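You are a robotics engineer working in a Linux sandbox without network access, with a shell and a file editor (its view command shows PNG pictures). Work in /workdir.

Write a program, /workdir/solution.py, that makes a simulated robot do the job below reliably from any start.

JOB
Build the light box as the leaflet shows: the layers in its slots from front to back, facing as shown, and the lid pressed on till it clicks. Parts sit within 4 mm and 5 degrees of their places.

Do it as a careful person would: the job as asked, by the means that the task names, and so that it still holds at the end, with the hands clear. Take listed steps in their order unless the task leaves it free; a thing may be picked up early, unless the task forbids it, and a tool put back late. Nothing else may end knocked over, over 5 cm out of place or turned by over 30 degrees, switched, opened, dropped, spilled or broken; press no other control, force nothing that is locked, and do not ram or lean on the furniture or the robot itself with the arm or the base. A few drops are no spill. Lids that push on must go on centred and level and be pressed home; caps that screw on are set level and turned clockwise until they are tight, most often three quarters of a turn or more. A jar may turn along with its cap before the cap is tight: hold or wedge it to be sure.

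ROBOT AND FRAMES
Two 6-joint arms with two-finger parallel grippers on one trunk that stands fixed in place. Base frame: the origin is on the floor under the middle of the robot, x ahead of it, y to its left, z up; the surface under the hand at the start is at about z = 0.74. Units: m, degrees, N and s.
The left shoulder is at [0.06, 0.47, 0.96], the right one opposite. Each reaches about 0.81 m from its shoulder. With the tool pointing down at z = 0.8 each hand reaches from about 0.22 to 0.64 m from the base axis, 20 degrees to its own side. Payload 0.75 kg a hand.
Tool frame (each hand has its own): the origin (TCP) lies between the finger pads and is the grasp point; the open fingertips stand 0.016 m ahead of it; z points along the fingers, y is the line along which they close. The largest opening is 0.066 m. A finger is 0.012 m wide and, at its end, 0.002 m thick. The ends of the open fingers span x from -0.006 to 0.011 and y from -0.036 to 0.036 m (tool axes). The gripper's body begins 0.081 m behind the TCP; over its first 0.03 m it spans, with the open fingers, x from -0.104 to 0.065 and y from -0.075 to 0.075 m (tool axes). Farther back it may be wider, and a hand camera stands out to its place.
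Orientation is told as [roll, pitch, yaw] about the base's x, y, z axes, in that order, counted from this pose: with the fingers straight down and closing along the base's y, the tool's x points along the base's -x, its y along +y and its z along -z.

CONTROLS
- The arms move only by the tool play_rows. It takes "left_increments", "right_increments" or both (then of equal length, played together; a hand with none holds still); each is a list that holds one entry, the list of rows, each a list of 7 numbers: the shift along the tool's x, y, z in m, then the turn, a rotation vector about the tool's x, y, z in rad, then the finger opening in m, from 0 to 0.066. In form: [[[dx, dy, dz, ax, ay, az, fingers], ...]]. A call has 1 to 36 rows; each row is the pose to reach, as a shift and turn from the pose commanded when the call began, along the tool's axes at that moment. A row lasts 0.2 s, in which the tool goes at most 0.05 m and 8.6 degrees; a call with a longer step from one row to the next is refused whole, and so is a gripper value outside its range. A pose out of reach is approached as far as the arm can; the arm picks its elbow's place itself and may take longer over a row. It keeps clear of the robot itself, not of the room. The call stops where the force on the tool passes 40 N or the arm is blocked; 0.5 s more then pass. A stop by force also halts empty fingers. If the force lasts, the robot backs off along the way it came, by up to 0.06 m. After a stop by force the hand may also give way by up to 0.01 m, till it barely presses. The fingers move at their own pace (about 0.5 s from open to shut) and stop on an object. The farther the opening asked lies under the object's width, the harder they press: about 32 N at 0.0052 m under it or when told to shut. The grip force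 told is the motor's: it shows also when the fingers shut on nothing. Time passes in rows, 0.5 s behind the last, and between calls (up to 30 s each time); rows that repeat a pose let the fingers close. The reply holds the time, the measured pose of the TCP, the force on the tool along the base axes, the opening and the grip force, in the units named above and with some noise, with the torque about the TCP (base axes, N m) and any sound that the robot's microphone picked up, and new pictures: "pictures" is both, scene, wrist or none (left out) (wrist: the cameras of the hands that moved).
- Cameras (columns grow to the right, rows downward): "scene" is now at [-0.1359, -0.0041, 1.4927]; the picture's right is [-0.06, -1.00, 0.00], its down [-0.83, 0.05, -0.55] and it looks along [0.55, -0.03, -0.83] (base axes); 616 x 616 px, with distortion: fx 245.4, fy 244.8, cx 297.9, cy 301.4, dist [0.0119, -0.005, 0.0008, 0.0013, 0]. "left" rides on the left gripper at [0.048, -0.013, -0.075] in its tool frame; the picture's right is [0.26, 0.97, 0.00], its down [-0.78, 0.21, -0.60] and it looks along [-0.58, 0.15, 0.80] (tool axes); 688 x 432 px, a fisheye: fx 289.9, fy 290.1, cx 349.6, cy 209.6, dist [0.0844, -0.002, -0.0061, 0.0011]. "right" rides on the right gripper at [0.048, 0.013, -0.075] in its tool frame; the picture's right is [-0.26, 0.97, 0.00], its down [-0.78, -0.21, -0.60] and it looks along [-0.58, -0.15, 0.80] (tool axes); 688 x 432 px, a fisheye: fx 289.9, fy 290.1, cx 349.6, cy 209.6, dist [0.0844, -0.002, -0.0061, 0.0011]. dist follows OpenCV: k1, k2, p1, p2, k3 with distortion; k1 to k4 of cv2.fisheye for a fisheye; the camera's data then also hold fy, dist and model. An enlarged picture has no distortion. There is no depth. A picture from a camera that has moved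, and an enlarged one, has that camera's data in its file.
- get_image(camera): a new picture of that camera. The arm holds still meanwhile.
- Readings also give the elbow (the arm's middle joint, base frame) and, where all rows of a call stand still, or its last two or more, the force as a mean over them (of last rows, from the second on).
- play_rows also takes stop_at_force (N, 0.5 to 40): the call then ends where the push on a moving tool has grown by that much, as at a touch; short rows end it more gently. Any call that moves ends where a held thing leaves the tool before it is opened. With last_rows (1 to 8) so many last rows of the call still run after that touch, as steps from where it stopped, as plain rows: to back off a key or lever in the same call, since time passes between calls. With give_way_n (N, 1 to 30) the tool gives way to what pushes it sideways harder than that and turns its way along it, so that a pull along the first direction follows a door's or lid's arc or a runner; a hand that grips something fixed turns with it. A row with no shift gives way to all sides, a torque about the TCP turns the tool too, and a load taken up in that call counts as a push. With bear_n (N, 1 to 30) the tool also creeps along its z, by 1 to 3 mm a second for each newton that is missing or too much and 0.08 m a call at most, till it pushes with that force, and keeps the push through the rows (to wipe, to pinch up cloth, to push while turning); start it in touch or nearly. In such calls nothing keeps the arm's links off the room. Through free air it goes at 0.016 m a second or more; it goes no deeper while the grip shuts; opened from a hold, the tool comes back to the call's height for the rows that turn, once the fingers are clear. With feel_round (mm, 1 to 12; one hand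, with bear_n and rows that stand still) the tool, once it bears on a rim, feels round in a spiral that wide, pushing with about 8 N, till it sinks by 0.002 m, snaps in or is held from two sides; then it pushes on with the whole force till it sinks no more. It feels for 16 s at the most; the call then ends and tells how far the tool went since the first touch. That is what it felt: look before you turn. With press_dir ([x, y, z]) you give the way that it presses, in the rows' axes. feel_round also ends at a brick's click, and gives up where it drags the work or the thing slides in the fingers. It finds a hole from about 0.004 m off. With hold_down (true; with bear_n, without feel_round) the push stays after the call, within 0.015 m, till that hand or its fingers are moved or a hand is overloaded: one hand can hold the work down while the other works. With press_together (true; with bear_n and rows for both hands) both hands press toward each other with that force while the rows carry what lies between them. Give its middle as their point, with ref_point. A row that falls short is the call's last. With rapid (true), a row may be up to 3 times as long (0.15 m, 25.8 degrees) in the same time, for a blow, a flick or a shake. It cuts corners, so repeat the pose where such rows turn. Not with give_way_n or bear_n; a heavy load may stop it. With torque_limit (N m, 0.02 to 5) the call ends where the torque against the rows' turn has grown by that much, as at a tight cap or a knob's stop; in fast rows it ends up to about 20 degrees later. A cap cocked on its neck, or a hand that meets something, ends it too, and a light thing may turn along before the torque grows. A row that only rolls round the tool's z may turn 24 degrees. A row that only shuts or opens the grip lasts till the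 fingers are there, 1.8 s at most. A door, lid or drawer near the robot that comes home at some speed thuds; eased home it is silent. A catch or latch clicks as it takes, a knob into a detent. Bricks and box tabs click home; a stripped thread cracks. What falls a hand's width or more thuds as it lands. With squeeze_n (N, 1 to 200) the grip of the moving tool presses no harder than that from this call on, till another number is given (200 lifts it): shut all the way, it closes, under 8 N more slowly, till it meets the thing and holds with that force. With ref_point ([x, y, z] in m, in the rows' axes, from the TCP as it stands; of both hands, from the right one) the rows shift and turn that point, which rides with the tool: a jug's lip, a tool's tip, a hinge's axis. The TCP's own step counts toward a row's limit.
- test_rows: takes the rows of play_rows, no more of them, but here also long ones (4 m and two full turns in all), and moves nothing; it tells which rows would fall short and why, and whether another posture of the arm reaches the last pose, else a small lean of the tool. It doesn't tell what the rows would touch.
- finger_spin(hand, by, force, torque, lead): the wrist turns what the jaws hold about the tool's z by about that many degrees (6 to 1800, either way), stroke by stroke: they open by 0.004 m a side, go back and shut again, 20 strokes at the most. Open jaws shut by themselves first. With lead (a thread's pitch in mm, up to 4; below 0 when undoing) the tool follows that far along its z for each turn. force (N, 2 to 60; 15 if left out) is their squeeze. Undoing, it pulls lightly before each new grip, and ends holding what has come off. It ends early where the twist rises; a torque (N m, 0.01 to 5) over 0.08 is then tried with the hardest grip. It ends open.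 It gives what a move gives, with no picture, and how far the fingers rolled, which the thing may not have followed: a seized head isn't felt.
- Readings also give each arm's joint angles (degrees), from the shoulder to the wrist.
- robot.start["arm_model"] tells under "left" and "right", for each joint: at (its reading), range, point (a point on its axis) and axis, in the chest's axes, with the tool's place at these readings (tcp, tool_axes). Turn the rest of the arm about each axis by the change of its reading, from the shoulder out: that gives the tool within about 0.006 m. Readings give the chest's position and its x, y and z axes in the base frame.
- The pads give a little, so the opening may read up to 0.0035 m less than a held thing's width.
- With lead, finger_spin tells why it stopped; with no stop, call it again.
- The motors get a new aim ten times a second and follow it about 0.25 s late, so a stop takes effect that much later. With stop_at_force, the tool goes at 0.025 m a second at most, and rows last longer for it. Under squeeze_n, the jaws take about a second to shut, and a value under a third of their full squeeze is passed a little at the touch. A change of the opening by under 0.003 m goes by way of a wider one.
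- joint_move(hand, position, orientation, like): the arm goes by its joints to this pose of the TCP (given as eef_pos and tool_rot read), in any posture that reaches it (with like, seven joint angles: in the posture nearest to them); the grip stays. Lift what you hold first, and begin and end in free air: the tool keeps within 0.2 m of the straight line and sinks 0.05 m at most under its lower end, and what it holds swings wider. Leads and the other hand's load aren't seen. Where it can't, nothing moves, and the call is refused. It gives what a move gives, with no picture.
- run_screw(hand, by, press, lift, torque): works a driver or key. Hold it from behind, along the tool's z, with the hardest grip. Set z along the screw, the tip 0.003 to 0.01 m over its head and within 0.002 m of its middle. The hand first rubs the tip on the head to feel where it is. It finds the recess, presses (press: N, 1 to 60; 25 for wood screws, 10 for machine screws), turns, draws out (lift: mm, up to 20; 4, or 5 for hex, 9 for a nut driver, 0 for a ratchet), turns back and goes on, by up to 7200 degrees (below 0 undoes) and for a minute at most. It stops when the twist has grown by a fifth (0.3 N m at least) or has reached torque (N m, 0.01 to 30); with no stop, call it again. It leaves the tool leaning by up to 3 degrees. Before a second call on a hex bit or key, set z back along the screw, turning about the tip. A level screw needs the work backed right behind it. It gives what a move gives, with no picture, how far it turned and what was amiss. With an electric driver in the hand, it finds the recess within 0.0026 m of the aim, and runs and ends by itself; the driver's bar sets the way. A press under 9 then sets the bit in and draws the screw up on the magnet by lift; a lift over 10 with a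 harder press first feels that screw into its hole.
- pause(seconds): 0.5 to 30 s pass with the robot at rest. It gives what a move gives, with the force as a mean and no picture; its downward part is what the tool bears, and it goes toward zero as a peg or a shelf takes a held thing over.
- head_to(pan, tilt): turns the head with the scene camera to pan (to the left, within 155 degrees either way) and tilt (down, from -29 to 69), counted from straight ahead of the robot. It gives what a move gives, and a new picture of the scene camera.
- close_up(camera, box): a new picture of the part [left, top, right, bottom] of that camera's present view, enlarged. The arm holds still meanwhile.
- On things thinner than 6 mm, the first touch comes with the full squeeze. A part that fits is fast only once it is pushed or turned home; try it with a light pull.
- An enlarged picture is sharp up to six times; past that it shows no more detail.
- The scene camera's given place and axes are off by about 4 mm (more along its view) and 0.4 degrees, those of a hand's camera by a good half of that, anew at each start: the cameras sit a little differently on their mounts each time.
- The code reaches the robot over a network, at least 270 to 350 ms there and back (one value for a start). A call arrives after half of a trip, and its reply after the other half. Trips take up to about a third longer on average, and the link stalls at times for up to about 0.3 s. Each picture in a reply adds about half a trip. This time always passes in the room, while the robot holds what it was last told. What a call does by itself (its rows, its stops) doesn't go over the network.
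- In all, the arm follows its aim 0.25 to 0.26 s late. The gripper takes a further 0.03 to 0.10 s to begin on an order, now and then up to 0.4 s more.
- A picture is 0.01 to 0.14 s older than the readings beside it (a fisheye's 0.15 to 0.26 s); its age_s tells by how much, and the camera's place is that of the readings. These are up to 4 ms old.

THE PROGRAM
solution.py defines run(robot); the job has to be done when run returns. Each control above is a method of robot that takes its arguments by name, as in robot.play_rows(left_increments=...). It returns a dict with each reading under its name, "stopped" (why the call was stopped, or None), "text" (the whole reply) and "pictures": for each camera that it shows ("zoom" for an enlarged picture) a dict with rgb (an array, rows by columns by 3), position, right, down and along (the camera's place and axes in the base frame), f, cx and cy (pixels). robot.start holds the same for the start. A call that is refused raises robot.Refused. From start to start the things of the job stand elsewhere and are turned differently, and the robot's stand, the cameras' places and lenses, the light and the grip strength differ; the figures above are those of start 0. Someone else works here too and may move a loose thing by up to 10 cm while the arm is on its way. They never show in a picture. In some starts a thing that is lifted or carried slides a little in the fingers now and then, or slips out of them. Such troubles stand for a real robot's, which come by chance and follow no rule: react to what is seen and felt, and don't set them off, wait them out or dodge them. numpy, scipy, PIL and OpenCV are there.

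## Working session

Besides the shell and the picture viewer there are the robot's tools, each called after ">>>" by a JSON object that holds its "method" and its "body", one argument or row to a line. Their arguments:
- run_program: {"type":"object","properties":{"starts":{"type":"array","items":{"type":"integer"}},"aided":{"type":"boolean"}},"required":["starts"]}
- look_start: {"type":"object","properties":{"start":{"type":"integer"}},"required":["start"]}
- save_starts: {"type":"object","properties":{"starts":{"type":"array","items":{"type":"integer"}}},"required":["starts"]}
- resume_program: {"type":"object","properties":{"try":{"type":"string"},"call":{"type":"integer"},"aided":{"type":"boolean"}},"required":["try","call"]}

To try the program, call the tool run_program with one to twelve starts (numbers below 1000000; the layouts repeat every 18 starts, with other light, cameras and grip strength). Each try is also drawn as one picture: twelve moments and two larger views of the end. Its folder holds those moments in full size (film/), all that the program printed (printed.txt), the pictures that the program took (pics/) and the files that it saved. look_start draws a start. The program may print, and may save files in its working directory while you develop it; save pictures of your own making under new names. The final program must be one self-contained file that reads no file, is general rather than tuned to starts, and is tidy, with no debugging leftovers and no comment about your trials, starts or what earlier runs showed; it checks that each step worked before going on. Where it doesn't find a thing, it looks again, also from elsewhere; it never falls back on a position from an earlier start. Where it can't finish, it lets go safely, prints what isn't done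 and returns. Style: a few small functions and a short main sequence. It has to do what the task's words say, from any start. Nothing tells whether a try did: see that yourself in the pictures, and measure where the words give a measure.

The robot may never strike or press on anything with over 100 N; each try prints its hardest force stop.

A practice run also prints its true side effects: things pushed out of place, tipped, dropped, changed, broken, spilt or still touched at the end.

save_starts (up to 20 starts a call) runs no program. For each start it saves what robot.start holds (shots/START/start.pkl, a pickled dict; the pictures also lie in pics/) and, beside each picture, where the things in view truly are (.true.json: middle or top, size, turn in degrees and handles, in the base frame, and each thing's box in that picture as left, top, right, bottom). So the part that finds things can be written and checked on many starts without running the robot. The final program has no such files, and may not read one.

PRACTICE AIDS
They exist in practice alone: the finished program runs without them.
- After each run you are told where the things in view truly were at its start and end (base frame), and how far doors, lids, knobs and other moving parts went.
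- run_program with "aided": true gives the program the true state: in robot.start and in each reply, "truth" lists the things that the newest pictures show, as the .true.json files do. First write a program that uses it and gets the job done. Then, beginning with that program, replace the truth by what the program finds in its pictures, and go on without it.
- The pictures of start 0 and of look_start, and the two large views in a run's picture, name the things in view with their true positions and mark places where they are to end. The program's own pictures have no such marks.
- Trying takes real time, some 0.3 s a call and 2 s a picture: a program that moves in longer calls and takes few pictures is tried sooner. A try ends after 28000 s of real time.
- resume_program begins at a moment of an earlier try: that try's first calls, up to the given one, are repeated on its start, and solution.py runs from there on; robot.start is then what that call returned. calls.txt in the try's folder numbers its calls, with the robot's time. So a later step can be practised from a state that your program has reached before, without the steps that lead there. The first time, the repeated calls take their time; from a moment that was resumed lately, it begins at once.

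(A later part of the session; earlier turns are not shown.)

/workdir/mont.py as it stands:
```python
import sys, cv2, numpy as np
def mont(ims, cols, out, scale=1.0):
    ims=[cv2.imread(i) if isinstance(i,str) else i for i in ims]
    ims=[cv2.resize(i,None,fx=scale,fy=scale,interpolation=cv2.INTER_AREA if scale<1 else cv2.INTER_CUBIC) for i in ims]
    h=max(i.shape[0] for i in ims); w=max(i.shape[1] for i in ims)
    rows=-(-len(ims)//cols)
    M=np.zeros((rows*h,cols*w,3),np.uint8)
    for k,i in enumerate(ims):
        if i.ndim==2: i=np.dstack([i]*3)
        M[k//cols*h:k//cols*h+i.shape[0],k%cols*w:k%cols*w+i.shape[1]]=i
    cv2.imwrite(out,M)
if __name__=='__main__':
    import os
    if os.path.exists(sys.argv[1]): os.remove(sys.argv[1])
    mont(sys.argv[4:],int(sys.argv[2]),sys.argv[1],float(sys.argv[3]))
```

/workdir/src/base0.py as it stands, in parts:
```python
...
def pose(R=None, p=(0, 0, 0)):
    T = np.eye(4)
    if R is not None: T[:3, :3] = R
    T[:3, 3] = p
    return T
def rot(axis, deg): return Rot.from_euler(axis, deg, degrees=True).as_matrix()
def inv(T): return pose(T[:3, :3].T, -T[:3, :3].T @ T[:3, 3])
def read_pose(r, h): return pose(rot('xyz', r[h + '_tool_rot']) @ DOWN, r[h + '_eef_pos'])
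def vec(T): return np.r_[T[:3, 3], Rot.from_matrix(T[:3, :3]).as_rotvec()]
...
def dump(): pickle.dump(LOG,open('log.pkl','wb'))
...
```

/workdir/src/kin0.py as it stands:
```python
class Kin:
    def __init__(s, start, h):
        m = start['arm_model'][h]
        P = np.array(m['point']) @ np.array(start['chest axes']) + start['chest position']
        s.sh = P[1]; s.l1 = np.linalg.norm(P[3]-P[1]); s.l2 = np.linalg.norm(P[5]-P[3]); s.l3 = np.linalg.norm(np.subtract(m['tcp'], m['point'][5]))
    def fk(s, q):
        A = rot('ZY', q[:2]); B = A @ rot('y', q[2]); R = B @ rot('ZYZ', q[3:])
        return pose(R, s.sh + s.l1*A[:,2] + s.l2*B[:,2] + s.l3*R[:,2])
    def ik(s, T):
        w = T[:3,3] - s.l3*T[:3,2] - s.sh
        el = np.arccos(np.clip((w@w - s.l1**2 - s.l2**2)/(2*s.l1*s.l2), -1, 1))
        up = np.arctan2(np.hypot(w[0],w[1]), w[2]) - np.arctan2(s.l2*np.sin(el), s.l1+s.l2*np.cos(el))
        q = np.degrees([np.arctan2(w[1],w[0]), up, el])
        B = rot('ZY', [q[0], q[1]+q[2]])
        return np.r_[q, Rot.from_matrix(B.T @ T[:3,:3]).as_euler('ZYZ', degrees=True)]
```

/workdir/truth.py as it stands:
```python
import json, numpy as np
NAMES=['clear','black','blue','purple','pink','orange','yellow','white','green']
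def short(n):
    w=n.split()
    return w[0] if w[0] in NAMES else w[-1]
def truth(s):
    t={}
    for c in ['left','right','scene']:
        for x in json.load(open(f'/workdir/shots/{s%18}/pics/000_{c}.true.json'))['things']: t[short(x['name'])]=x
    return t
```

>>> {"method": "run_program", "body": {
  "starts": [22,23,31,32],
  "aided": true
}}

```text
start 22: the program ran to its end; ended at 36 s after 21 calls; force stops 0; side effects: none; picture: runs/008_start22/film.png
truly, at the start (base frame, m): oak light box frame middle [0.537, -0.035, 0.808], turned 96.0 degrees; clear front pane middle [0.431, 0.175, 0.807], turned -90.0 degrees; black card layer middle [0.506, -0.255, 0.807], turned -90.0 degrees; blue card layer middle [0.532, 0.175, 0.807], turned -90.0 degrees; purple card layer middle [0.407, -0.255, 0.807], turned -90.0 degrees; pink card layer middle [0.332, 0.175, 0.807], turned -90.0 degrees; orange card layer middle [0.482, 0.175, 0.807], turned -90.0 degrees; yellow card layer middle [0.456, -0.255, 0.807], turned -90.0 degrees; white diffuser sheet middle [0.356, -0.255, 0.807], turned -90.0 degrees; green lamp panel middle [0.38, 0.175, 0.808], turned -90.0 degrees; oak light box lid middle [0.352, -0.052, 0.773], turned 125.0 degrees; card layer board middle [0.43, -0.04, 0.751], turned -90.0 degrees; light box leaflet middle [0.73, -0.151, 0.873], turned -91.0 degrees
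truly, at the end (base frame, m): oak light box frame middle [0.537, -0.035, 0.808], turned 96.0 degrees; clear front pane middle [0.431, 0.175, 0.807], turned -90.0 degrees; black card layer middle [0.506, -0.255, 0.807], turned -90.0 degrees; blue card layer middle [0.532, 0.175, 0.807], turned -90.0 degrees; purple card layer middle [0.407, -0.255, 0.807], turned -90.0 degrees; pink card layer middle [0.332, 0.175, 0.807], turned -90.0 degrees; orange card layer middle [0.482, 0.175, 0.807], turned -90.0 degrees; yellow card layer middle [0.456, -0.255, 0.807], turned -90.0 degrees; white diffuser sheet middle [0.356, -0.255, 0.807], turned -90.0 degrees; green lamp panel middle [0.38, 0.175, 0.808], turned -90.0 degrees; oak light box lid middle [0.352, -0.052, 0.773], turned 125.0 degrees

start 23: the program ran to its end; ended at 37 s after 21 calls; force stops 0; side effects: none; picture: runs/008_start23/film.png
truly, at the start (base frame, m): oak light box frame middle [0.593, 0.062, 0.808], turned -92.0 degrees; clear front pane middle [0.486, 0.275, 0.807], turned -90.0 degrees; black card layer middle [0.561, -0.155, 0.807], turned -90.0 degrees; blue card layer middle [0.586, 0.275, 0.807], turned -90.0 degrees; purple card layer middle [0.462, -0.156, 0.807], turned -90.0 degrees; pink card layer middle [0.386, 0.274, 0.807], turned -90.0 degrees; orange card layer middle [0.536, 0.275, 0.807], turned -90.0 degrees; yellow card layer middle [0.511, -0.155, 0.807], turned -90.0 degrees; white diffuser sheet middle [0.411, -0.156, 0.807], turned -90.0 degrees; green lamp panel middle [0.435, 0.274, 0.808], turned -90.0 degrees; oak light box lid middle [0.406, 0.053, 0.773], turned -152.0 degrees; card layer board middle [0.484, 0.06, 0.751],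 turned -90.0 degrees
truly, at the end (base frame, m): oak light box frame middle [0.593, 0.062, 0.808], turned -92.0 degrees; clear front pane middle [0.486, 0.275, 0.807], turned -90.0 degrees; black card layer middle [0.561, -0.155, 0.807], turned -90.0 degrees; blue card layer middle [0.586, 0.275, 0.807], turned -90.0 degrees; purple card layer middle [0.462, -0.156, 0.807], turned -90.0 degrees; pink card layer middle [0.386, 0.274, 0.807], turned -90.0 degrees; orange card layer middle [0.536, 0.275, 0.807], turned -90.0 degrees; yellow card layer middle [0.511, -0.155, 0.807], turned -90.0 degrees; white diffuser sheet middle [0.411, -0.156, 0.807], turned -90.0 degrees; green lamp panel middle [0.435, 0.274, 0.808], turned -90.0 degrees; oak light box lid middle [0.406, 0.053, 0.773], turned -152.0 degrees

start 31: the program ran to its end; ended at 37 s after 21 calls; force stops 0; side effects: none; picture: runs/008_start31/film.png
truly, at the start (base frame, m): oak light box frame middle [0.527, 0.049, 0.808], turned 131.0 degrees; clear front pane middle [0.431, 0.275, 0.807], turned -90.0 degrees; black card layer middle [0.506, -0.155, 0.807], turned -90.0 degrees; blue card layer middle [0.532, 0.275, 0.807], turned -90.0 degrees; purple card layer middle [0.407, -0.155, 0.807], turned -90.0 degrees; pink card layer middle [0.332, 0.275, 0.807], turned -90.0 degrees; orange card layer middle [0.482, 0.275, 0.807], turned -90.0 degrees; yellow card layer middle [0.456, -0.155, 0.807], turned -90.0 degrees; white diffuser sheet middle [0.356, -0.155, 0.807], turned -90.0 degrees; green lamp panel middle [0.38, 0.275, 0.808], turned -90.0 degrees; oak light box lid middle [0.343, 0.06, 0.773], turned -90.0 degrees; card layer board middle [0.43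, 0.06, 0.751], turned -90.0 degrees
truly, at the end (base frame, m): oak light box frame middle [0.527, 0.049, 0.808], turned 131.0 degrees; clear front pane middle [0.431, 0.275, 0.807], turned -90.0 degrees; black card layer middle [0.506, -0.155, 0.807], turned -90.0 degrees; blue card layer middle [0.532, 0.275, 0.807], turned -90.0 degrees; purple card layer middle [0.407, -0.155, 0.807], turned -90.0 degrees; pink card layer middle [0.332, 0.275, 0.807], turned -90.0 degrees; orange card layer middle [0.482, 0.275, 0.807], turned -90.0 degrees; yellow card layer middle [0.456, -0.155, 0.807], turned -90.0 degrees; white diffuser sheet middle [0.356, -0.155, 0.807], turned -90.0 degrees; green lamp panel middle [0.38, 0.275, 0.808], turned -90.0 degrees; oak light box lid middle [0.343, 0.06, 0.773], turned -90.0 degrees

start 32: the program ran to its end; ended at 37 s after 21 calls; force stops 0; side effects: none; picture: runs/008_start32/film.png
truly, at the start (base frame, m): oak light box frame middle [0.576, 0.21, 0.808], turned -179.0 degrees; clear front pane middle [0.482, 0.377, 0.807], turned -91.0 degrees; black card layer middle [0.55, -0.055, 0.807], turned -91.0 degrees; blue card layer middle [0.583, 0.375, 0.807], turned -91.0 degrees; purple card layer middle [0.451, -0.053, 0.807], turned -91.0 degrees; pink card layer middle [0.383, 0.378, 0.807], turned -91.0 degrees; orange card layer middle [0.533, 0.376, 0.807], turned -91.0 degrees; yellow card layer middle [0.5, -0.054, 0.807], turned -91.0 degrees; white diffuser sheet middle [0.4, -0.052, 0.807], turned -91.0 degrees; green lamp panel middle [0.431, 0.377, 0.808], turned -91.0 degrees; oak light box lid middle [0.39, 0.163, 0.773], turned -91.0 degrees; card layer board middle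 [0.477, 0.162, 0.751], turned -91.0 degrees
truly, at the end (base frame, m): oak light box frame middle [0.576, 0.21, 0.808], turned -179.0 degrees; clear front pane middle [0.482, 0.377, 0.807], turned -91.0 degrees; black card layer middle [0.55, -0.055, 0.807], turned -91.0 degrees; blue card layer middle [0.583, 0.375, 0.807], turned -91.0 degrees; purple card layer middle [0.451, -0.053, 0.807], turned -91.0 degrees; pink card layer middle [0.383, 0.378, 0.807], turned -91.0 degrees; orange card layer middle [0.533, 0.376, 0.807], turned -91.0 degrees; yellow card layer middle [0.5, -0.054, 0.807], turned -91.0 degrees; white diffuser sheet middle [0.4, -0.052, 0.807], turned -91.0 degrees; green lamp panel middle [0.431, 0.377, 0.808], turned -91.0 degrees; oak light box lid middle [0.39, 0.163, 0.773], turned -91.0 degrees
```

```bash
cd /workdir; ls runs; python3 mont.py tmp/m.png 2 0.9 $(for s in 22 23 31 32; do ls runs/*start$s/pics/*_zoom.png | head -1; done); python3 - <<'E'
import cv2,pickle,numpy as np
from mont import mont
ims=[]
for s in range(18):
    p=pickle.load(open(f'shots/{s}/start.pkl','rb'))['pictures']['scene']
    X,Y=np.mgrid[0.95:0.1:-0.005,1.0:-0.8:-0.005]
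    d=(np.dstack([X,Y,X*0+.74])-p['position'])@np.array([p['right'],p['down'],p['along']]).T
    ims.append(cv2.remap(p['rgb'][...,::-1],(p['cx']+p['f']*d[...,0]/d[...,2]).astype('f'),(p['cy']+p['f']*d[...,1]/d[...,2]).astype('f'),1))
mont(ims,4,'tmp/m2.png')
E
```

```text
002_start1
003_start0
004_start1
005_start1
006_start6
008_start22
008_start23
008_start31
008_start32
```

View /workdir/tmp/m.png

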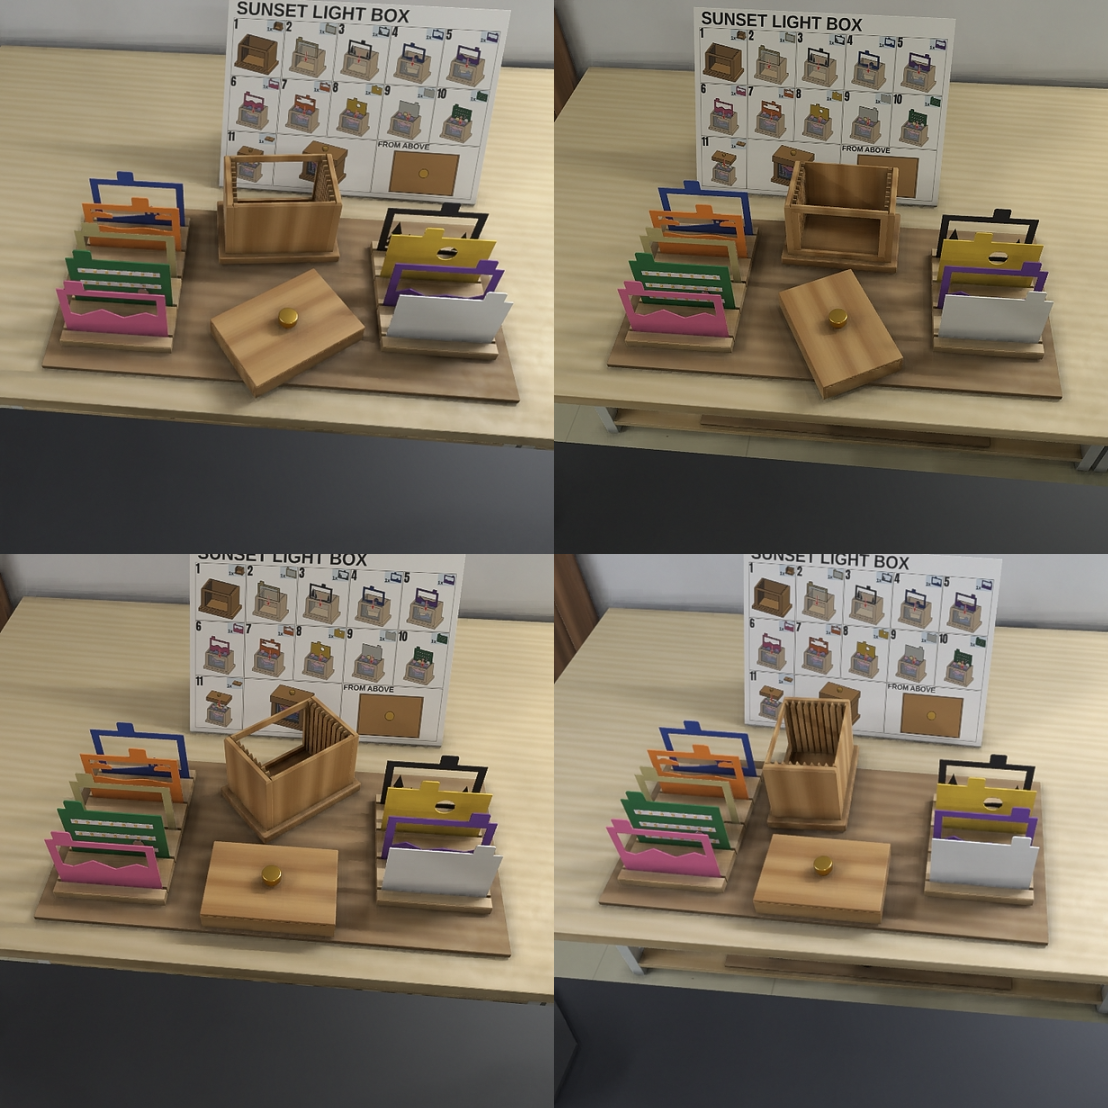

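View /workdir/tmp/m2.png

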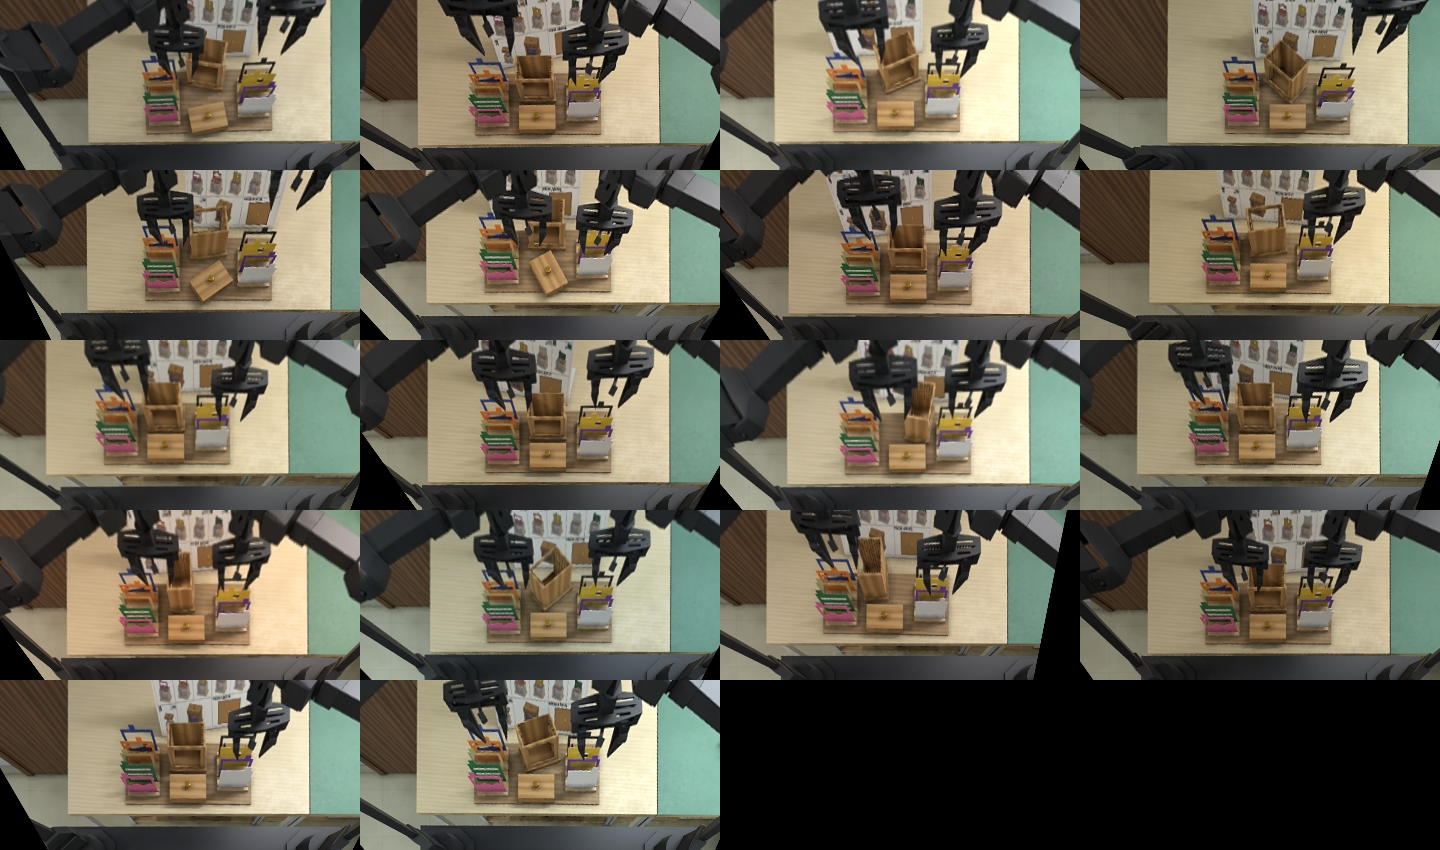

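```bash
cd /workdir; cat > src/vis0.py <<'E'
from scipy.ndimage import maximum_filter1d, gaussian_filter1d
import itertools
MM = 0.001
def twist(v): return pose(Rot.from_rotvec(v[3:]).as_matrix(), v[:3])
def apply(T, P): return np.asarray(P) @ T[:3, :3].T + T[:3, 3]

class Shape:
    def __init__(self, boxes, step=6):
        b = np.array(boxes, float).reshape(-1, 3, 2)
        self.lo, self.hi = b.min(2) * MM, b.max(2) * MM
        rows = []; self.src=[]
        for bi,(lo, hi) in enumerate(zip(self.lo, self.hi)):
            for k, a, c in itertools.product(range(3), (0, 1), (0, 1)):
                t, u, v = np.roll(np.eye(3), -k, 0)
                n = int(round((hi - lo)[k] / (step * MM)))
                for i in range(n):
                    f=(t * (i + 0.5) / n + u * a + v * c)
                    rows.append([lo + (hi - lo) * f, t, u * (2 * a - 1), v * (2 * c - 1)]); self.src.append([bi,*f])
        rows = np.array(rows)
        p, _, u, v = rows.transpose(1, 0, 2)
        e = 0.3 * MM
        ok=~(self.holds(p + e * (u - v)) | self.holds(p + e * (v - u)) | self.holds(p + e * (u + v)))
        self.edges = rows[ok]; self.src=np.array(self.src)[ok]
    def holds(self, P, margin=0.0):
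        return ((P[:, None] > self.lo - margin) & (P[:, None] < self.hi + margin)).all(2).any(1)
    def hides(self, P, eye):
        d = (eye - P + 1e-9)[:, None]
        a, b = (self.lo - P[:, None]) / d, (self.hi - P[:, None]) / d
        near, far = np.minimum(a, b).max(2), np.maximum(a, b).min(2)
        return ((near < far) & (far > 0) & (far < 1)).any(1)

class Thing:
    def __init__(self, name, shape, T=None, colour=None):
        self.name, self.shape, self.T, self.colour = name, shape, T, colour

class View:
    def __init__(self, pic, fix=np.eye(4)):
        self.T = fix @ pose(Rot.from_matrix(np.array([pic['right'], pic['down'], pic['along']]).T).as_matrix(), pic['position'])
        self.f, self.c = pic['f'], np.array([pic['cx'], pic['cy']])
        self.rgb = cv2.GaussianBlur(pic['rgb'].astype(np.float32), (0, 0), 0.7)
    def project(self, P):
        q = apply(inv(self.T), P)
        return self.c + self.f * q[..., :2] / np.maximum(q[..., 2:], 1e-3)
    def shows(self, uv, border=4):
        return ((uv > border) & (uv < np.array(self.rgb.shape[1::-1]) - 1 - border)).all(-1)
    def sample(self, uv):
        grid = uv.reshape(len(uv), -1, 2).astype(np.float32)
        return cv2.remap(self.rgb, grid, None, cv2.INTER_LINEAR, borderMode=cv2.BORDER_REPLICATE).reshape(*uv.shape[:-1], 3)

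def unlike(rgb, colour):
    d = np.log(rgb + 12.0) - np.log(np.add(colour, 12.0))
    m = d.mean(-1, keepdims=True)
    return np.linalg.norm(d - 0.85 * m, axis=-1)

def seen_edges(thing, view, scene):
    p, t, u, v = thing.shape.edges.transpose(1, 0, 2)
    ray = apply(inv(thing.T), view.T[:3, 3]) - p
    a, b = (ray * u).sum(1) > 0, (ray * v).sum(1) > 0
    keep = (a | b) if thing.colour is None else (a ^ b)
    keep &= np.abs((ray * t).sum(1)) < 0.97 * np.linalg.norm(ray, axis=1)
    keep &= view.shows(view.project(apply(thing.T, p)))
    out = apply(thing.T, p + 0.5 * MM * (u + v))
    out[:, 2] += 0.8*MM * ((u+v)[:, 2] < 0)
    for other in scene:
        back = inv(other.T)
        keep[keep] = ~other.shape.hides(apply(back, out[keep]), apply(back, view.T[:3, 3]))
    R = thing.T[:3, :3].T
    return apply(thing.T, p[keep]), t[keep] @ R, (u + v)[keep] @ R, np.flatnonzero(keep)

def match_edges(thing, view, scene, about, sigma):
    P, t, out, idx = seen_edges(thing, view, scene)
    if not len(P): return None
    uv = view.project(P)
    along = view.project(P + 1e-4 * t) - uv
    along /= np.linalg.norm(along, axis=1, keepdims=True)
    across = along[:, ::-1] * [1, -1]
    across *= np.where(((view.project(P + 1e-4 * out) - uv) * across).sum(1) < 0, -1, 1)[:, None]
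    J = np.stack([((view.project(apply(about @ twist(d * 0.01) @ inv(about), P)) - uv) * across).sum(1) * 100 for d in np.diag(sigma)], 1)
    return P, uv, along, across, J, idx

def peaks(view, uv, along, across, reach, colour, count=8):
    k = np.arange(-reach - 3, reach + 4)
    band = view.sample(uv[:, None, None] + across[:, None, None] * k[:, None] + along[:, None, None] * np.arange(-3, 4, 1.5)[:, None, None]).mean(1)
    g = np.linalg.norm(band[:, 3:-1] - band[:, 1:-3], axis=2)
    l, m, r = g[:, :-2], g[:, 1:-1], g[:, 2:]
    rel = m / (np.linalg.norm(band[:, 3:-3], axis=2) + 40)
    w = rel ** 2 / (rel ** 2 + 0.05 ** 2) * ((m > l) & (m >= r))
    if colour is not None:
        d = unlike(band, colour)
        w *= np.where(d[:, :-6] < d[:, 6:], 1, 0.1) * np.exp(-np.maximum(d[:, :-6] - 0.3, 0) ** 2 / 0.15)
    at = k[3:-3] + np.clip(0.5 * (r - l) / np.maximum(2 * m - l - r, 1e-6), -0.5, 0.5)
    top = np.argsort(-w, 1)[:, :count]
    return np.take_along_axis(at, top, 1), np.take_along_axis(w, top, 1), w

def settle(x, J, at, w, prior, widths):
    for s in widths:
        e = at - (x @ J.T)[..., None]
        like = w * np.exp(-0.5 * (e / s) ** 2)
        best = like.argmax(2)[..., None]
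        like, e = np.take_along_axis(like, best, 2)[..., 0], np.take_along_axis(e, best, 2)[..., 0]
        trust = 0.3 * like / s ** 2
        H = (J.T * trust[:, None]) @ J + np.eye(6)
        x = x + np.linalg.solve(H, ((trust * e) @ J - (x + prior))[..., None])[..., 0]
    return x, like, e

def fit(things, views, scene, about, sigma, dbg=None):
    sigma = np.r_[np.multiply(sigma[:3], MM), np.radians(sigma[3:])]
    start = [t.T for t in things]
    total = np.zeros(6); rng = np.random.default_rng(0)
    for spread in (1.0, 0.15, 0):
        here = about @ twist(total * sigma)
        parts = [(t, v, m) for t in things for v in views for m in [match_edges(t, v, scene, here, sigma)] if m]
        if not parts: like=np.zeros((1,1)); b=0; break
        J = np.vstack([m[4] for _, _, m in parts])
        size = spread * np.median(np.linalg.norm(J, axis=1))
        reach = int(np.clip(3.5 * size, 6, 90))
        at, w, table = (np.vstack(a).astype(np.float32) for a in zip(*[peaks(v, m[1], m[2], m[3], reach, t.colour, min(3+reach//6,10)) for t, v, m in parts]))
        x = np.zeros((1, 6)); widths = [1.5, 1.2, 1, 1, 1]
        if spread:
            s = max(2.0, 0.3 * size)
            sub = rng.permutation(len(J))[:500]
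            J, at, w, table = J[sub], at[sub], w[sub], table[sub]
            table = gaussian_filter1d(maximum_filter1d(table, int(s) | 1, 1), s * 0.7, 1)
            x = rng.normal(size=(4000, 6)) * spread * 1.2
            cell = np.clip((x @ J.T + reach + 0.5).astype(int), 0, 2 * reach)
            x = np.vstack([np.zeros(6), x[np.argsort(-table[np.arange(len(J)), cell].sum(1))[:30]]])
            widths = np.geomspace(s, 1.5, 14)
        x, like, e = settle(x, J, at, w, total, widths)
        b = np.argmax(like.sum(1) - 0.5 * ((x + total) ** 2).sum(1))
        total = vec(twist(total * sigma) @ twist(x[b] * sigma)) / sigma
        move = about @ twist(total * sigma) @ inv(about)
        for t, T in zip(things, start): t.T = move @ T
    move = about @ twist(total * sigma) @ inv(about)
    if dbg is not None and parts:
        i=0
        for t,v,m in parts:
            n=len(m[0]); dbg.append((t,v,m[5],m[1]+m[3]*(m[4]@x[b]+e[b,i:i+n])[:,None],m[3],like[b,i:i+n])); i+=n
    for t, T in zip(things, start): t.T = T
    return move, like[b].mean(), like.shape[1]
E
cat > models0.py <<'E'
exec(open('/workdir/src/base0.py').read()); exec(open('/workdir/src/kin0.py').read()); exec(open('/workdir/src/vis0.py').read())
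from truth import *
from mont import mont
np.set_printoptions(precision=2,suppress=True,linewidth=200)
PR=dict(bw=90,bd=60,bh=12,W=80,D=52,H=120,iw=70,cw=74,ch=114,tb=5,tf=5,pw=58,bar=112,sill=22,rw=64,rh=112,pitch=10,rib=3.2,
  lw=86,ld=58,lh=34,  cardw=69,cardh=104,tabh=119,tabw=13,t1=16,t2=48,  BW=310,BD=150,BH=8,rx=215,rW=77,rH=14,rl=125,rr=100,gw=1.7)
def frame_boxes(p):
    globals().update(p)
    b=[(-bw,bw,-bd,bd,0,bh),(-iw,iw,D-tb,D,bh,H),(-iw,iw,-D,tf-D,bar,H),(-iw,iw,-D,tf-D,bh,sill)]
    for s in(-1,1):
        b+=[(s*iw,s*cw,-D,D,bh,ch),(s*cw,s*W,-D,D,bh,H),(s*pw,s*iw,-D,tf-D,sill,bar)]
        b+=[(s*rw,s*iw,(k-3.5)*pitch-rib,(k-3.5)*pitch+rib,bh,rh) for k in range(8)]
    return b
def lid_boxes(p):
    globals().update(p); return [(-lw,lw,-ld,ld,0,lh)]
TB=dict(zip(NAMES,[-2,1,-1,2,-2,1,-1,2,-2]))
def card_boxes(n):
    def f(p):
        globals().update(p); t=np.sign(TB[n])*(t1 if abs(TB[n])==1 else t2)
        return [(-cardw,cardw,-1,1,0,cardh),(t-tabw,t+tabw,-1,1,cardh,tabh)]
    return f
def board_boxes(p):
    globals().update(p); b=[(-BW,BW,-BD,BD,-BH,0)]
    for x,ys,e in((-rx,[-100,-50,0,50,100],rl),(rx,[-75,-25,25,75],rr)):
        c=[-e]+[y+s*gw for y in ys for s in(-1,1)]+[e]
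        b+=[(x-rW,x+rW,c[i],c[i+1],0,rH) for i in range(0,len(c),2)]
    return b
def hand_boxes(o):
    o=o*500; b=[]
    for s in(-1,1):
        b+=[(-8,12,s*o,s*(o+9),0,18),(-10,14,s*o,s*(o+20),-20,0),(-14,17,s*o,s*(o+40),-80,-20)]
    return b
COL=dict(clear=(125,115,75),black=(25,25,25),blue=(30,45,100),purple=(70,40,105),pink=(165,70,110),orange=(180,95,35),yellow=(160,130,35),white=(160,160,160),green=(30,90,55))
MK=dict(frame=frame_boxes,lid=lid_boxes,board=board_boxes,**{n:card_boxes(n) for n in NAMES})
def world(s,p=PR):
    t=truth(s); out={}
    for n,f in MK.items():
        x=t[n]; out[n]=Thing(n,Shape(f(p),10 if n=='board' else 5),pose(rot('z',x['yaw']),x['centre'][:2]+[0.748]),COL.get(n))
    return out
def draw(v,things,scene,sc=1):
    im=cv2.resize(v.rgb[...,::-1].astype(np.uint8),None,fx=sc,fy=sc,interpolation=cv2.INTER_CUBIC)
    for t in things:
        P=seen_edges(t,v,scene)[0]
        for u in (v.project(P)+.5)*sc-.5: cv2.circle(im,tuple(int(a) for a in u*16),12,(255,255,0),-1,cv2.LINE_AA,4)
    return im
def fmt(T): v=vec(T); return np.r_[v[:3]*1000,np.degrees(v[3:])]
E
cat > a2.py <<'E'
from models0 import *
import glob,sys,json
if os.path.exists('pr.json'): PR.update(json.load(open('pr.json')))
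ims=[];obs=[]
def fitall(w,v,S,hand=[]):
    o=[]
    for n,t in w.items():
        d=[]
        sg=[3,2,1,2,.3,.7] if n in NAMES else [2,2,1,.3,.3,.7]
        M,q,N=fit([t],[v],S+hand,t.T,sg,d)
        if N>40 and q>.3: t.T=M@t.T; obs.append((n,t.T,v.T.copy(),v.f,v.c,t.shape.src[d[0][2]],*d[0][3:])); o.append('%s %.2f'%(n,q))
    return ' '.join(o)
for f in sorted(glob.glob('runs/008*/log.pkl'))+['runs/004_start1/log.pkl']:
    s=int(f.split('start')[1].split('/')[0])
    for tag,r in pickle.load(open(f,'rb')):
        if tag and tag[0]=='move': last=r
        if not tag or tag[0] not in('zoom','wrist'): continue
        w=world(s); S=list(w.values()); v=View(r['pictures']['zoom']); t0=time.time()
        if tag[1]=='scene':
            if s==1: continue
            ab=w['board'].T; sg=[6,6,6,.5,.5,.7]; hand=[]
        else:
            ab=read_pose(last,tag[1]); sg=[6,6,6,2.5,2.5,2.5]; hand=[Thing('h',Shape(hand_boxes(last[tag[1]+'_gripper_width']),50),ab)]
        M,q,N=fit(S,[v],S+hand,ab,sg); dt=time.time()-t0
        v.T=inv(M)@v.T
        for h in hand: h.T=inv(M)@h.T
        o=fitall(w,v,S,hand)
        if len(sys.argv)>1: print(s,tag[1],int(v.f),fmt(inv(ab)@inv(M)@ab),'q %.2f %d %.1fs'%(q,N,dt))
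        ims.append(draw(v,S,S+hand))
pickle.dump(obs,open('tmp/obs.pkl','wb')); pickle.dump(ims,open('tmp/ims.pkl','wb'))
E
python3 a2.py v; python3 -c "
import pickle; from mont import mont
i=pickle.load(open('tmp/ims.pkl','rb')); mont([i[k] for k in (1,2,4,34)],2,'tmp/m.png')"
```

```text
22 scene 717 [ 1.13 -7.6   3.47 -0.    0.28 -0.14] q 0.66 1818 0.2s
22 scene 1369 [-0.09 -8.46  7.37  0.54  0.54 -0.09] q 0.59 903 0.1s
22 scene 1368 [ 0.8  -7.75  3.73 -0.16  0.27 -0.14] q 0.57 1374 0.1s
22 scene 1368 [ 0.99 -8.59  4.75 -0.19  0.25 -0.13] q 0.58 909 0.1s
22 left 321 [-5.69 -0.23  1.73 -0.66  0.3  -2.05] q 0.58 983 0.1s
22 left 160 [-4.6  -3.91  1.   -0.17 -0.45 -2.12] q 0.64 1044 0.2s
22 right 321 [-0.18  8.95  5.09  1.4   5.32  1.06] q 0.58 977 0.1s
22 right 160 [-7.97  5.38  1.64  4.97 -1.59  1.58] q 0.64 1015 0.1s
23 scene 718 [-7.37 -0.08  4.47 -0.    0.37 -0.06] q 0.67 1888 0.1s
23 scene 1368 [-8.21 -0.92  7.78  0.    0.74 -0.1 ] q 0.60 862 0.1s
23 scene 1367 [-7.53 -0.65  7.    0.27  0.3  -0.16] q 0.54 1492 0.1s
23 scene 1367 [-6.56 -3.3   9.91 -0.05 -0.14 -0.33] q 0.57 1076 0.1s
23 left 321 [ 3.9  -3.38  2.62  1.26  2.19  1.12] q 0.51 1158 0.2s
23 left 160 [ 2.5  -0.66  1.33 -2.6   0.19  1.5 ] q 0.55 1328 0.2s
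23 right 321 [-2.71 -2.13 -0.57  2.52  0.07  3.56] q 0.55 1128 0.1s
23 right 160 [-6.41  5.63 -0.87 -0.28 -2.39  3.4 ] q 0.64 1306 0.1s
31 scene 718 [ 2.58 -4.09 -6.52 -0.19 -0.08 -0.07] q 0.69 1842 0.1s
31 scene 1371 [ 2.31 -3.63 -5.92 -0.18  0.12 -0.06] q 0.65 986 0.1s
31 scene 1372 [ 2.42 -4.21 -5.64 -0.32  0.07 -0.05] q 0.55 1402 0.1s
31 scene 1371 [ 2.   -3.78 -7.36 -0.32  0.23 -0.01] q 0.50 860 0.1s
31 left 321 [-1.7  -3.26  0.42 -0.12  0.78  1.11] q 0.56 831 0.1s
31 left 160 [-1.31 -0.37 -0.73 -0.05 -0.15  1.53] q 0.67 1133 0.1s
31 right 321 [-2.14 -2.79 -4.68 -0.17 -1.59  0.87] q 0.52 842 0.1s
31 right 160 [ 3.2  -4.41 -1.23 -2.26  0.86  0.17] q 0.63 1026 0.1s
32 scene 719 [ -1.63 -14.86  -9.02  -0.41  -0.13  -0.09] q 0.71 1933 0.2s
32 scene 1363 [ -1.89 -15.82  -8.01  -0.59  -0.08   0.06] q 0.60 861 0.1s
32 scene 1363 [ -1.63 -15.2   -7.94  -0.56  -0.22  -0.08] q 0.55 1509 0.1s
32 scene 1368 [ -1.06 -15.88  -6.04  -0.77  -0.42  -0.02] q 0.56 1245 0.2s
32 left 321 [ 1.37 -2.24  7.28  0.32  1.25  1.69] q 0.52 862 0.1s
32 left 160 [-2.07 -1.6   3.09 -1.34  0.24  1.76] q 0.68 1063 0.1s
32 right 321 [ 0.86 -2.18 -4.83 -1.28 -0.69 -0.14] q 0.47 882 0.1s
32 right 160 [ 6.55 -1.14 -2.84 -1.33  1.09 -1.32] q 0.54 1106 0.1s
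1 left 395 [-2.79 -2.97 -0.48 -1.71 -2.57 -0.56] q 0.52 1117 0.2s
1 left 801 [ 4.41 -6.95 -8.05 -1.87 -3.24 -1.42] q 0.34 360 0.1s
1 left 379 [-1.9  -1.37 -3.96 -2.36  1.78 -0.13] q 0.53 1041 0.1s
1 left 984 [-2.59 -1.08  6.6  -2.55  0.6  -0.05] q 0.37 639 0.1s
1 left 364 [-0.94 -3.05  3.64 -0.66  1.2   0.63] q 0.52 779 0.1s
1 left 985 [ 1.8  -4.48  7.1  -1.59  0.11  1.18] q 0.39 458 0.1s
1 left 411 [ -4.01   1.41 -11.99  -2.88   1.15  -1.76] q 0.49 1007 0.2s
1 left 908 [-6.13  2.15 -5.61 -2.49  1.26 -1.72] q 0.40 522 0.1s
```

View /workdir/tmp/m.png

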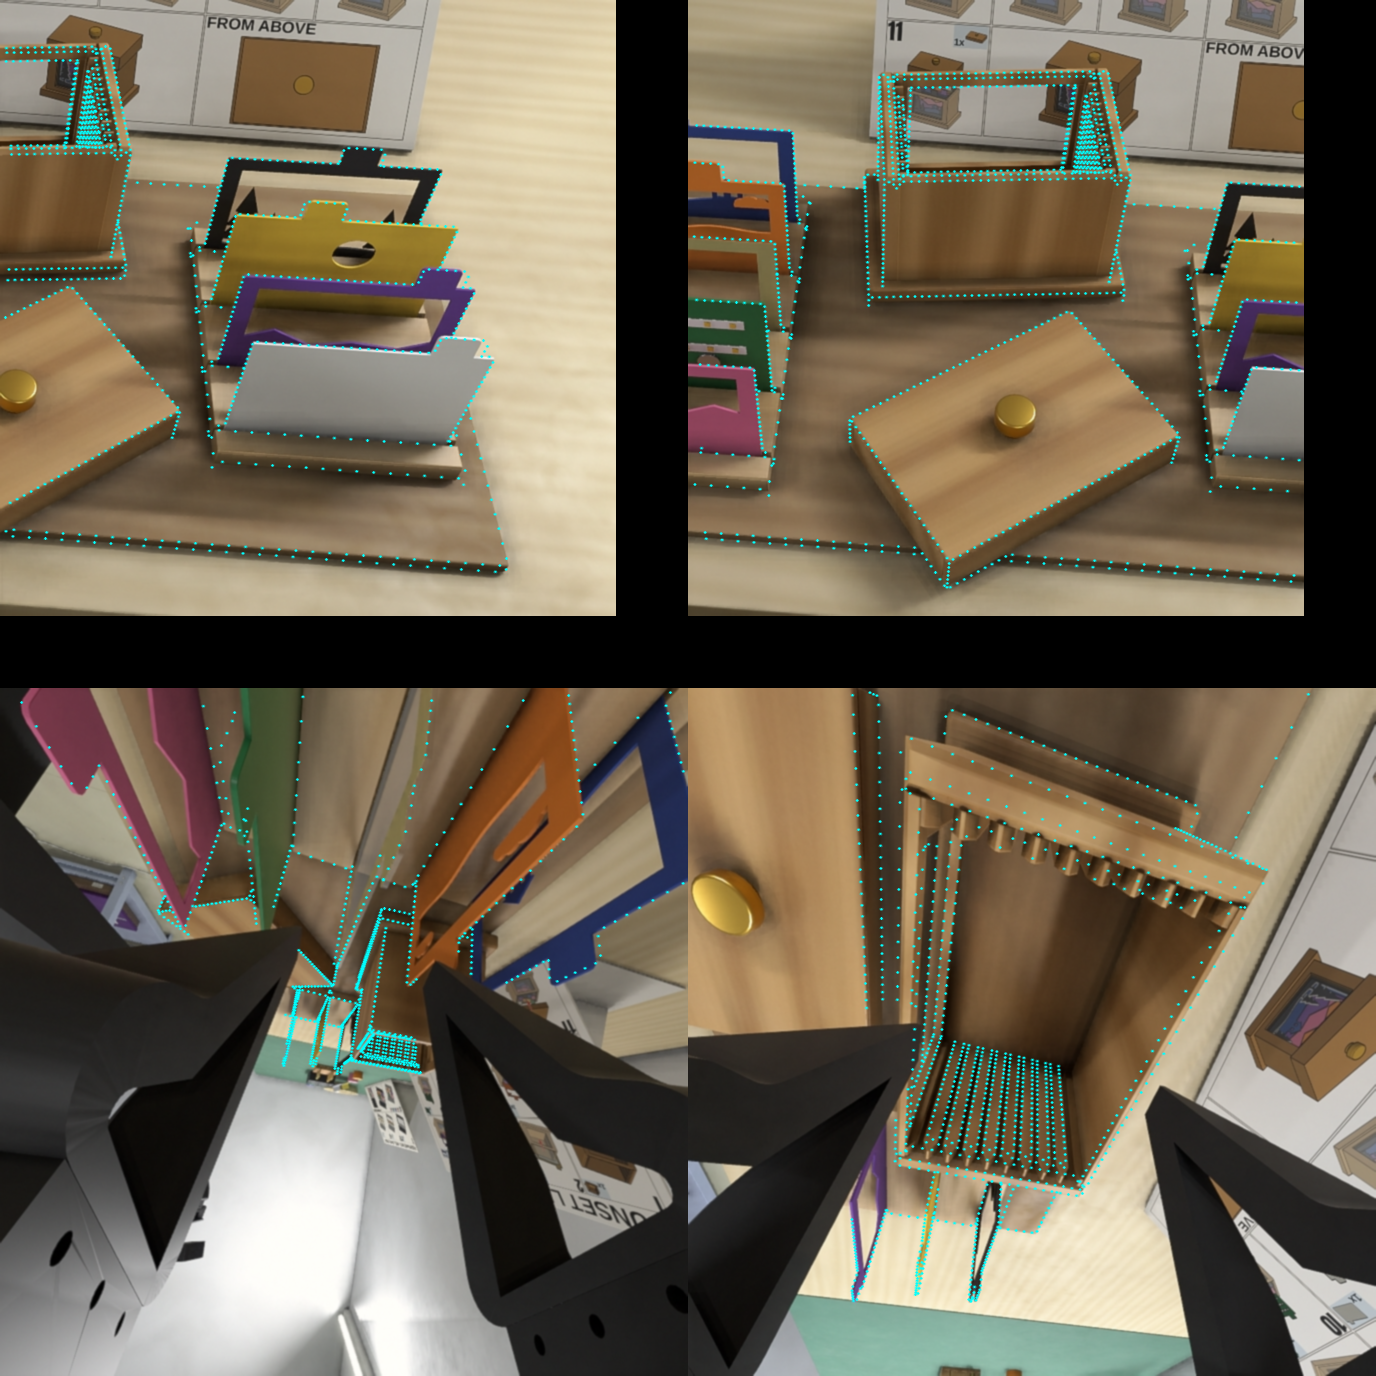

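```bash
cd /workdir; cat > a3.py <<'E'
from models0 import *
import json,sys
P0=dict(PR)
if os.path.exists('pr.json'): PR.update(json.load(open('pr.json')))
keys=list(PR); obs=pickle.load(open('tmp/obs.pkl','rb'))
def pts(n,p,src):
    b=np.array(MK[n](p),float).reshape(-1,3,2); lo,hi=b.min(2)*MM,b.max(2)*MM; i=src[:,0].astype(int)
    return lo[i]+(hi-lo)[i]*src[:,1:]
H=np.eye(len(keys))/1.0; g=np.zeros(len(keys))
for n,T,C,f,c,src,uv,nr,like in obs:
    def res(P,T):
        q=apply(inv(C)@T,P); return ((c+f*q[:,:2]/q[:,2:]-uv)*nr).sum(1)
    P=pts(n,PR,src); r=res(P,T)
    A=np.stack([(res(pts(n,{**PR,k:PR[k]+.01},src),T)-r)*100 for k in keys],1)
    sg=np.r_[[.001]*3,np.radians([1 if n in NAMES else .3,.3,.5])]
    B=np.stack([(res(P,T@twist(d*.01))-r)*100 for d in np.diag(sg)],1)
    w=like*.3
    S=np.linalg.inv(B.T*w@B+np.eye(6)); AB=A.T*w@B
    H+=A.T*w@A-AB@S@AB.T; g+=A.T*w@r-AB@S@(B.T*w@r)
for k in ('H','bw','BW','lw','cardw','BH','tabh'):
    i=keys.index(k); H[i,i]+=1e4; g[i]+=1e4*(PR[k]-P0[k]+.1)
d=-np.linalg.solve(H,g)
for k,x in zip(keys,d): PR[k]=round(PR[k]+x,2)
json.dump(PR,open('pr.json','w'))
if len(sys.argv)>1: print({k:float(v) for k,v in PR.items()})
E
echo '{"rl":120,"rr":95,"tabw":12,"t2":48,"rW":77}' > pr.json; for i in 1 2 3 4 5; do python3 a2.py; python3 a3.py; done; python3 a2.py; python3 a3.py v
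cat > a4.py <<'E'
from models0 import *
import json
PR.update(json.load(open('pr.json')))
obs=pickle.load(open('tmp/obs.pkl','rb'))
vs=[View(r['pictures']['zoom']) for tag,r in pickle.load(open('runs/004_start1/log.pkl','rb')) if tag and tag[0]=='zoom' and tag[1]=='left']
def rect(v,fn,a,b,s=6):
    o=[o for o in obs if o[0]=='frame' and o[3]==v.f][0]; v.T=o[2]
    A,B=np.meshgrid(np.arange(*a,1/s),np.arange(*b,1/s))
    im=v.sample(v.project(apply(o[1],np.dstack(fn(A,B))*MM)))[...,::-1].astype(np.uint8).copy()
    for x in range(a[0],a[1],5): cv2.line(im,((x-a[0])*s,0),((x-a[0])*s,8),(255,255,0)); x%10 or cv2.putText(im,str(x),((x-a[0])*s-10,20),0,.35,(255,255,0))
    for y in range(b[0],b[1],5):
        cv2.putText(im,str(y),(0,(y-b[0])*s+4),0,.35,(255,255,0))
        for x in range(a[0],a[1],5): im[(y-b[0])*s,(x-a[0])*s:(x-a[0])*s+2]=(255,255,0)
    return im
mont([rect(vs[2],lambda A,B:(-B,A,A*0+120),(-60,60),(50,90)),rect(vs[6],lambda A,B:(-B,A,A*0+120),(-60,60),(50,90)),
rect(vs[5],lambda A,B:(A*0+PR['rw'],A,B),(-60,60),(90,130)),rect(vs[5],lambda A,B:(B,A,A*0+120),(-60,60),(50,90)),
rect(vs[0],lambda A,B:(B,A,A*0+120),(-60,60),(50,90)),rect(vs[0],lambda A,B:(-B,A,A*0+120),(-60,60),(50,90))],2,'tmp/m.png')
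E
python3 a4.py
```

```text
{'bw': 89.9, 'bd': 59.56, 'bh': 13.79, 'W': 79.79, 'D': 51.84, 'H': 119.9, 'iw': 70.13, 'cw': 72.99, 'ch': 113.7, 'tb': 3.61, 'tf': 4.62, 'pw': 59.81, 'bar': 108.07, 'sill': 23.07, 'rw': 64.02, 'rh': 112.6, 'pitch': 10.28, 'rib': 3.66, 'lw': 85.9, 'ld': 57.54, 'lh': 31.0, 'cardw': 68.9, 'cardh': 101.82, 'tabh': 118.9, 'tabw': 11.69, 't1': 14.95, 't2': 45.07, 'BW': 309.9, 'BD': 149.45, 'BH': 7.9, 'rx': 214.91, 'rW': 75.3, 'rH': 14.25, 'rl': 118.67, 'rr': 93.85, 'gw': 2.22}
```

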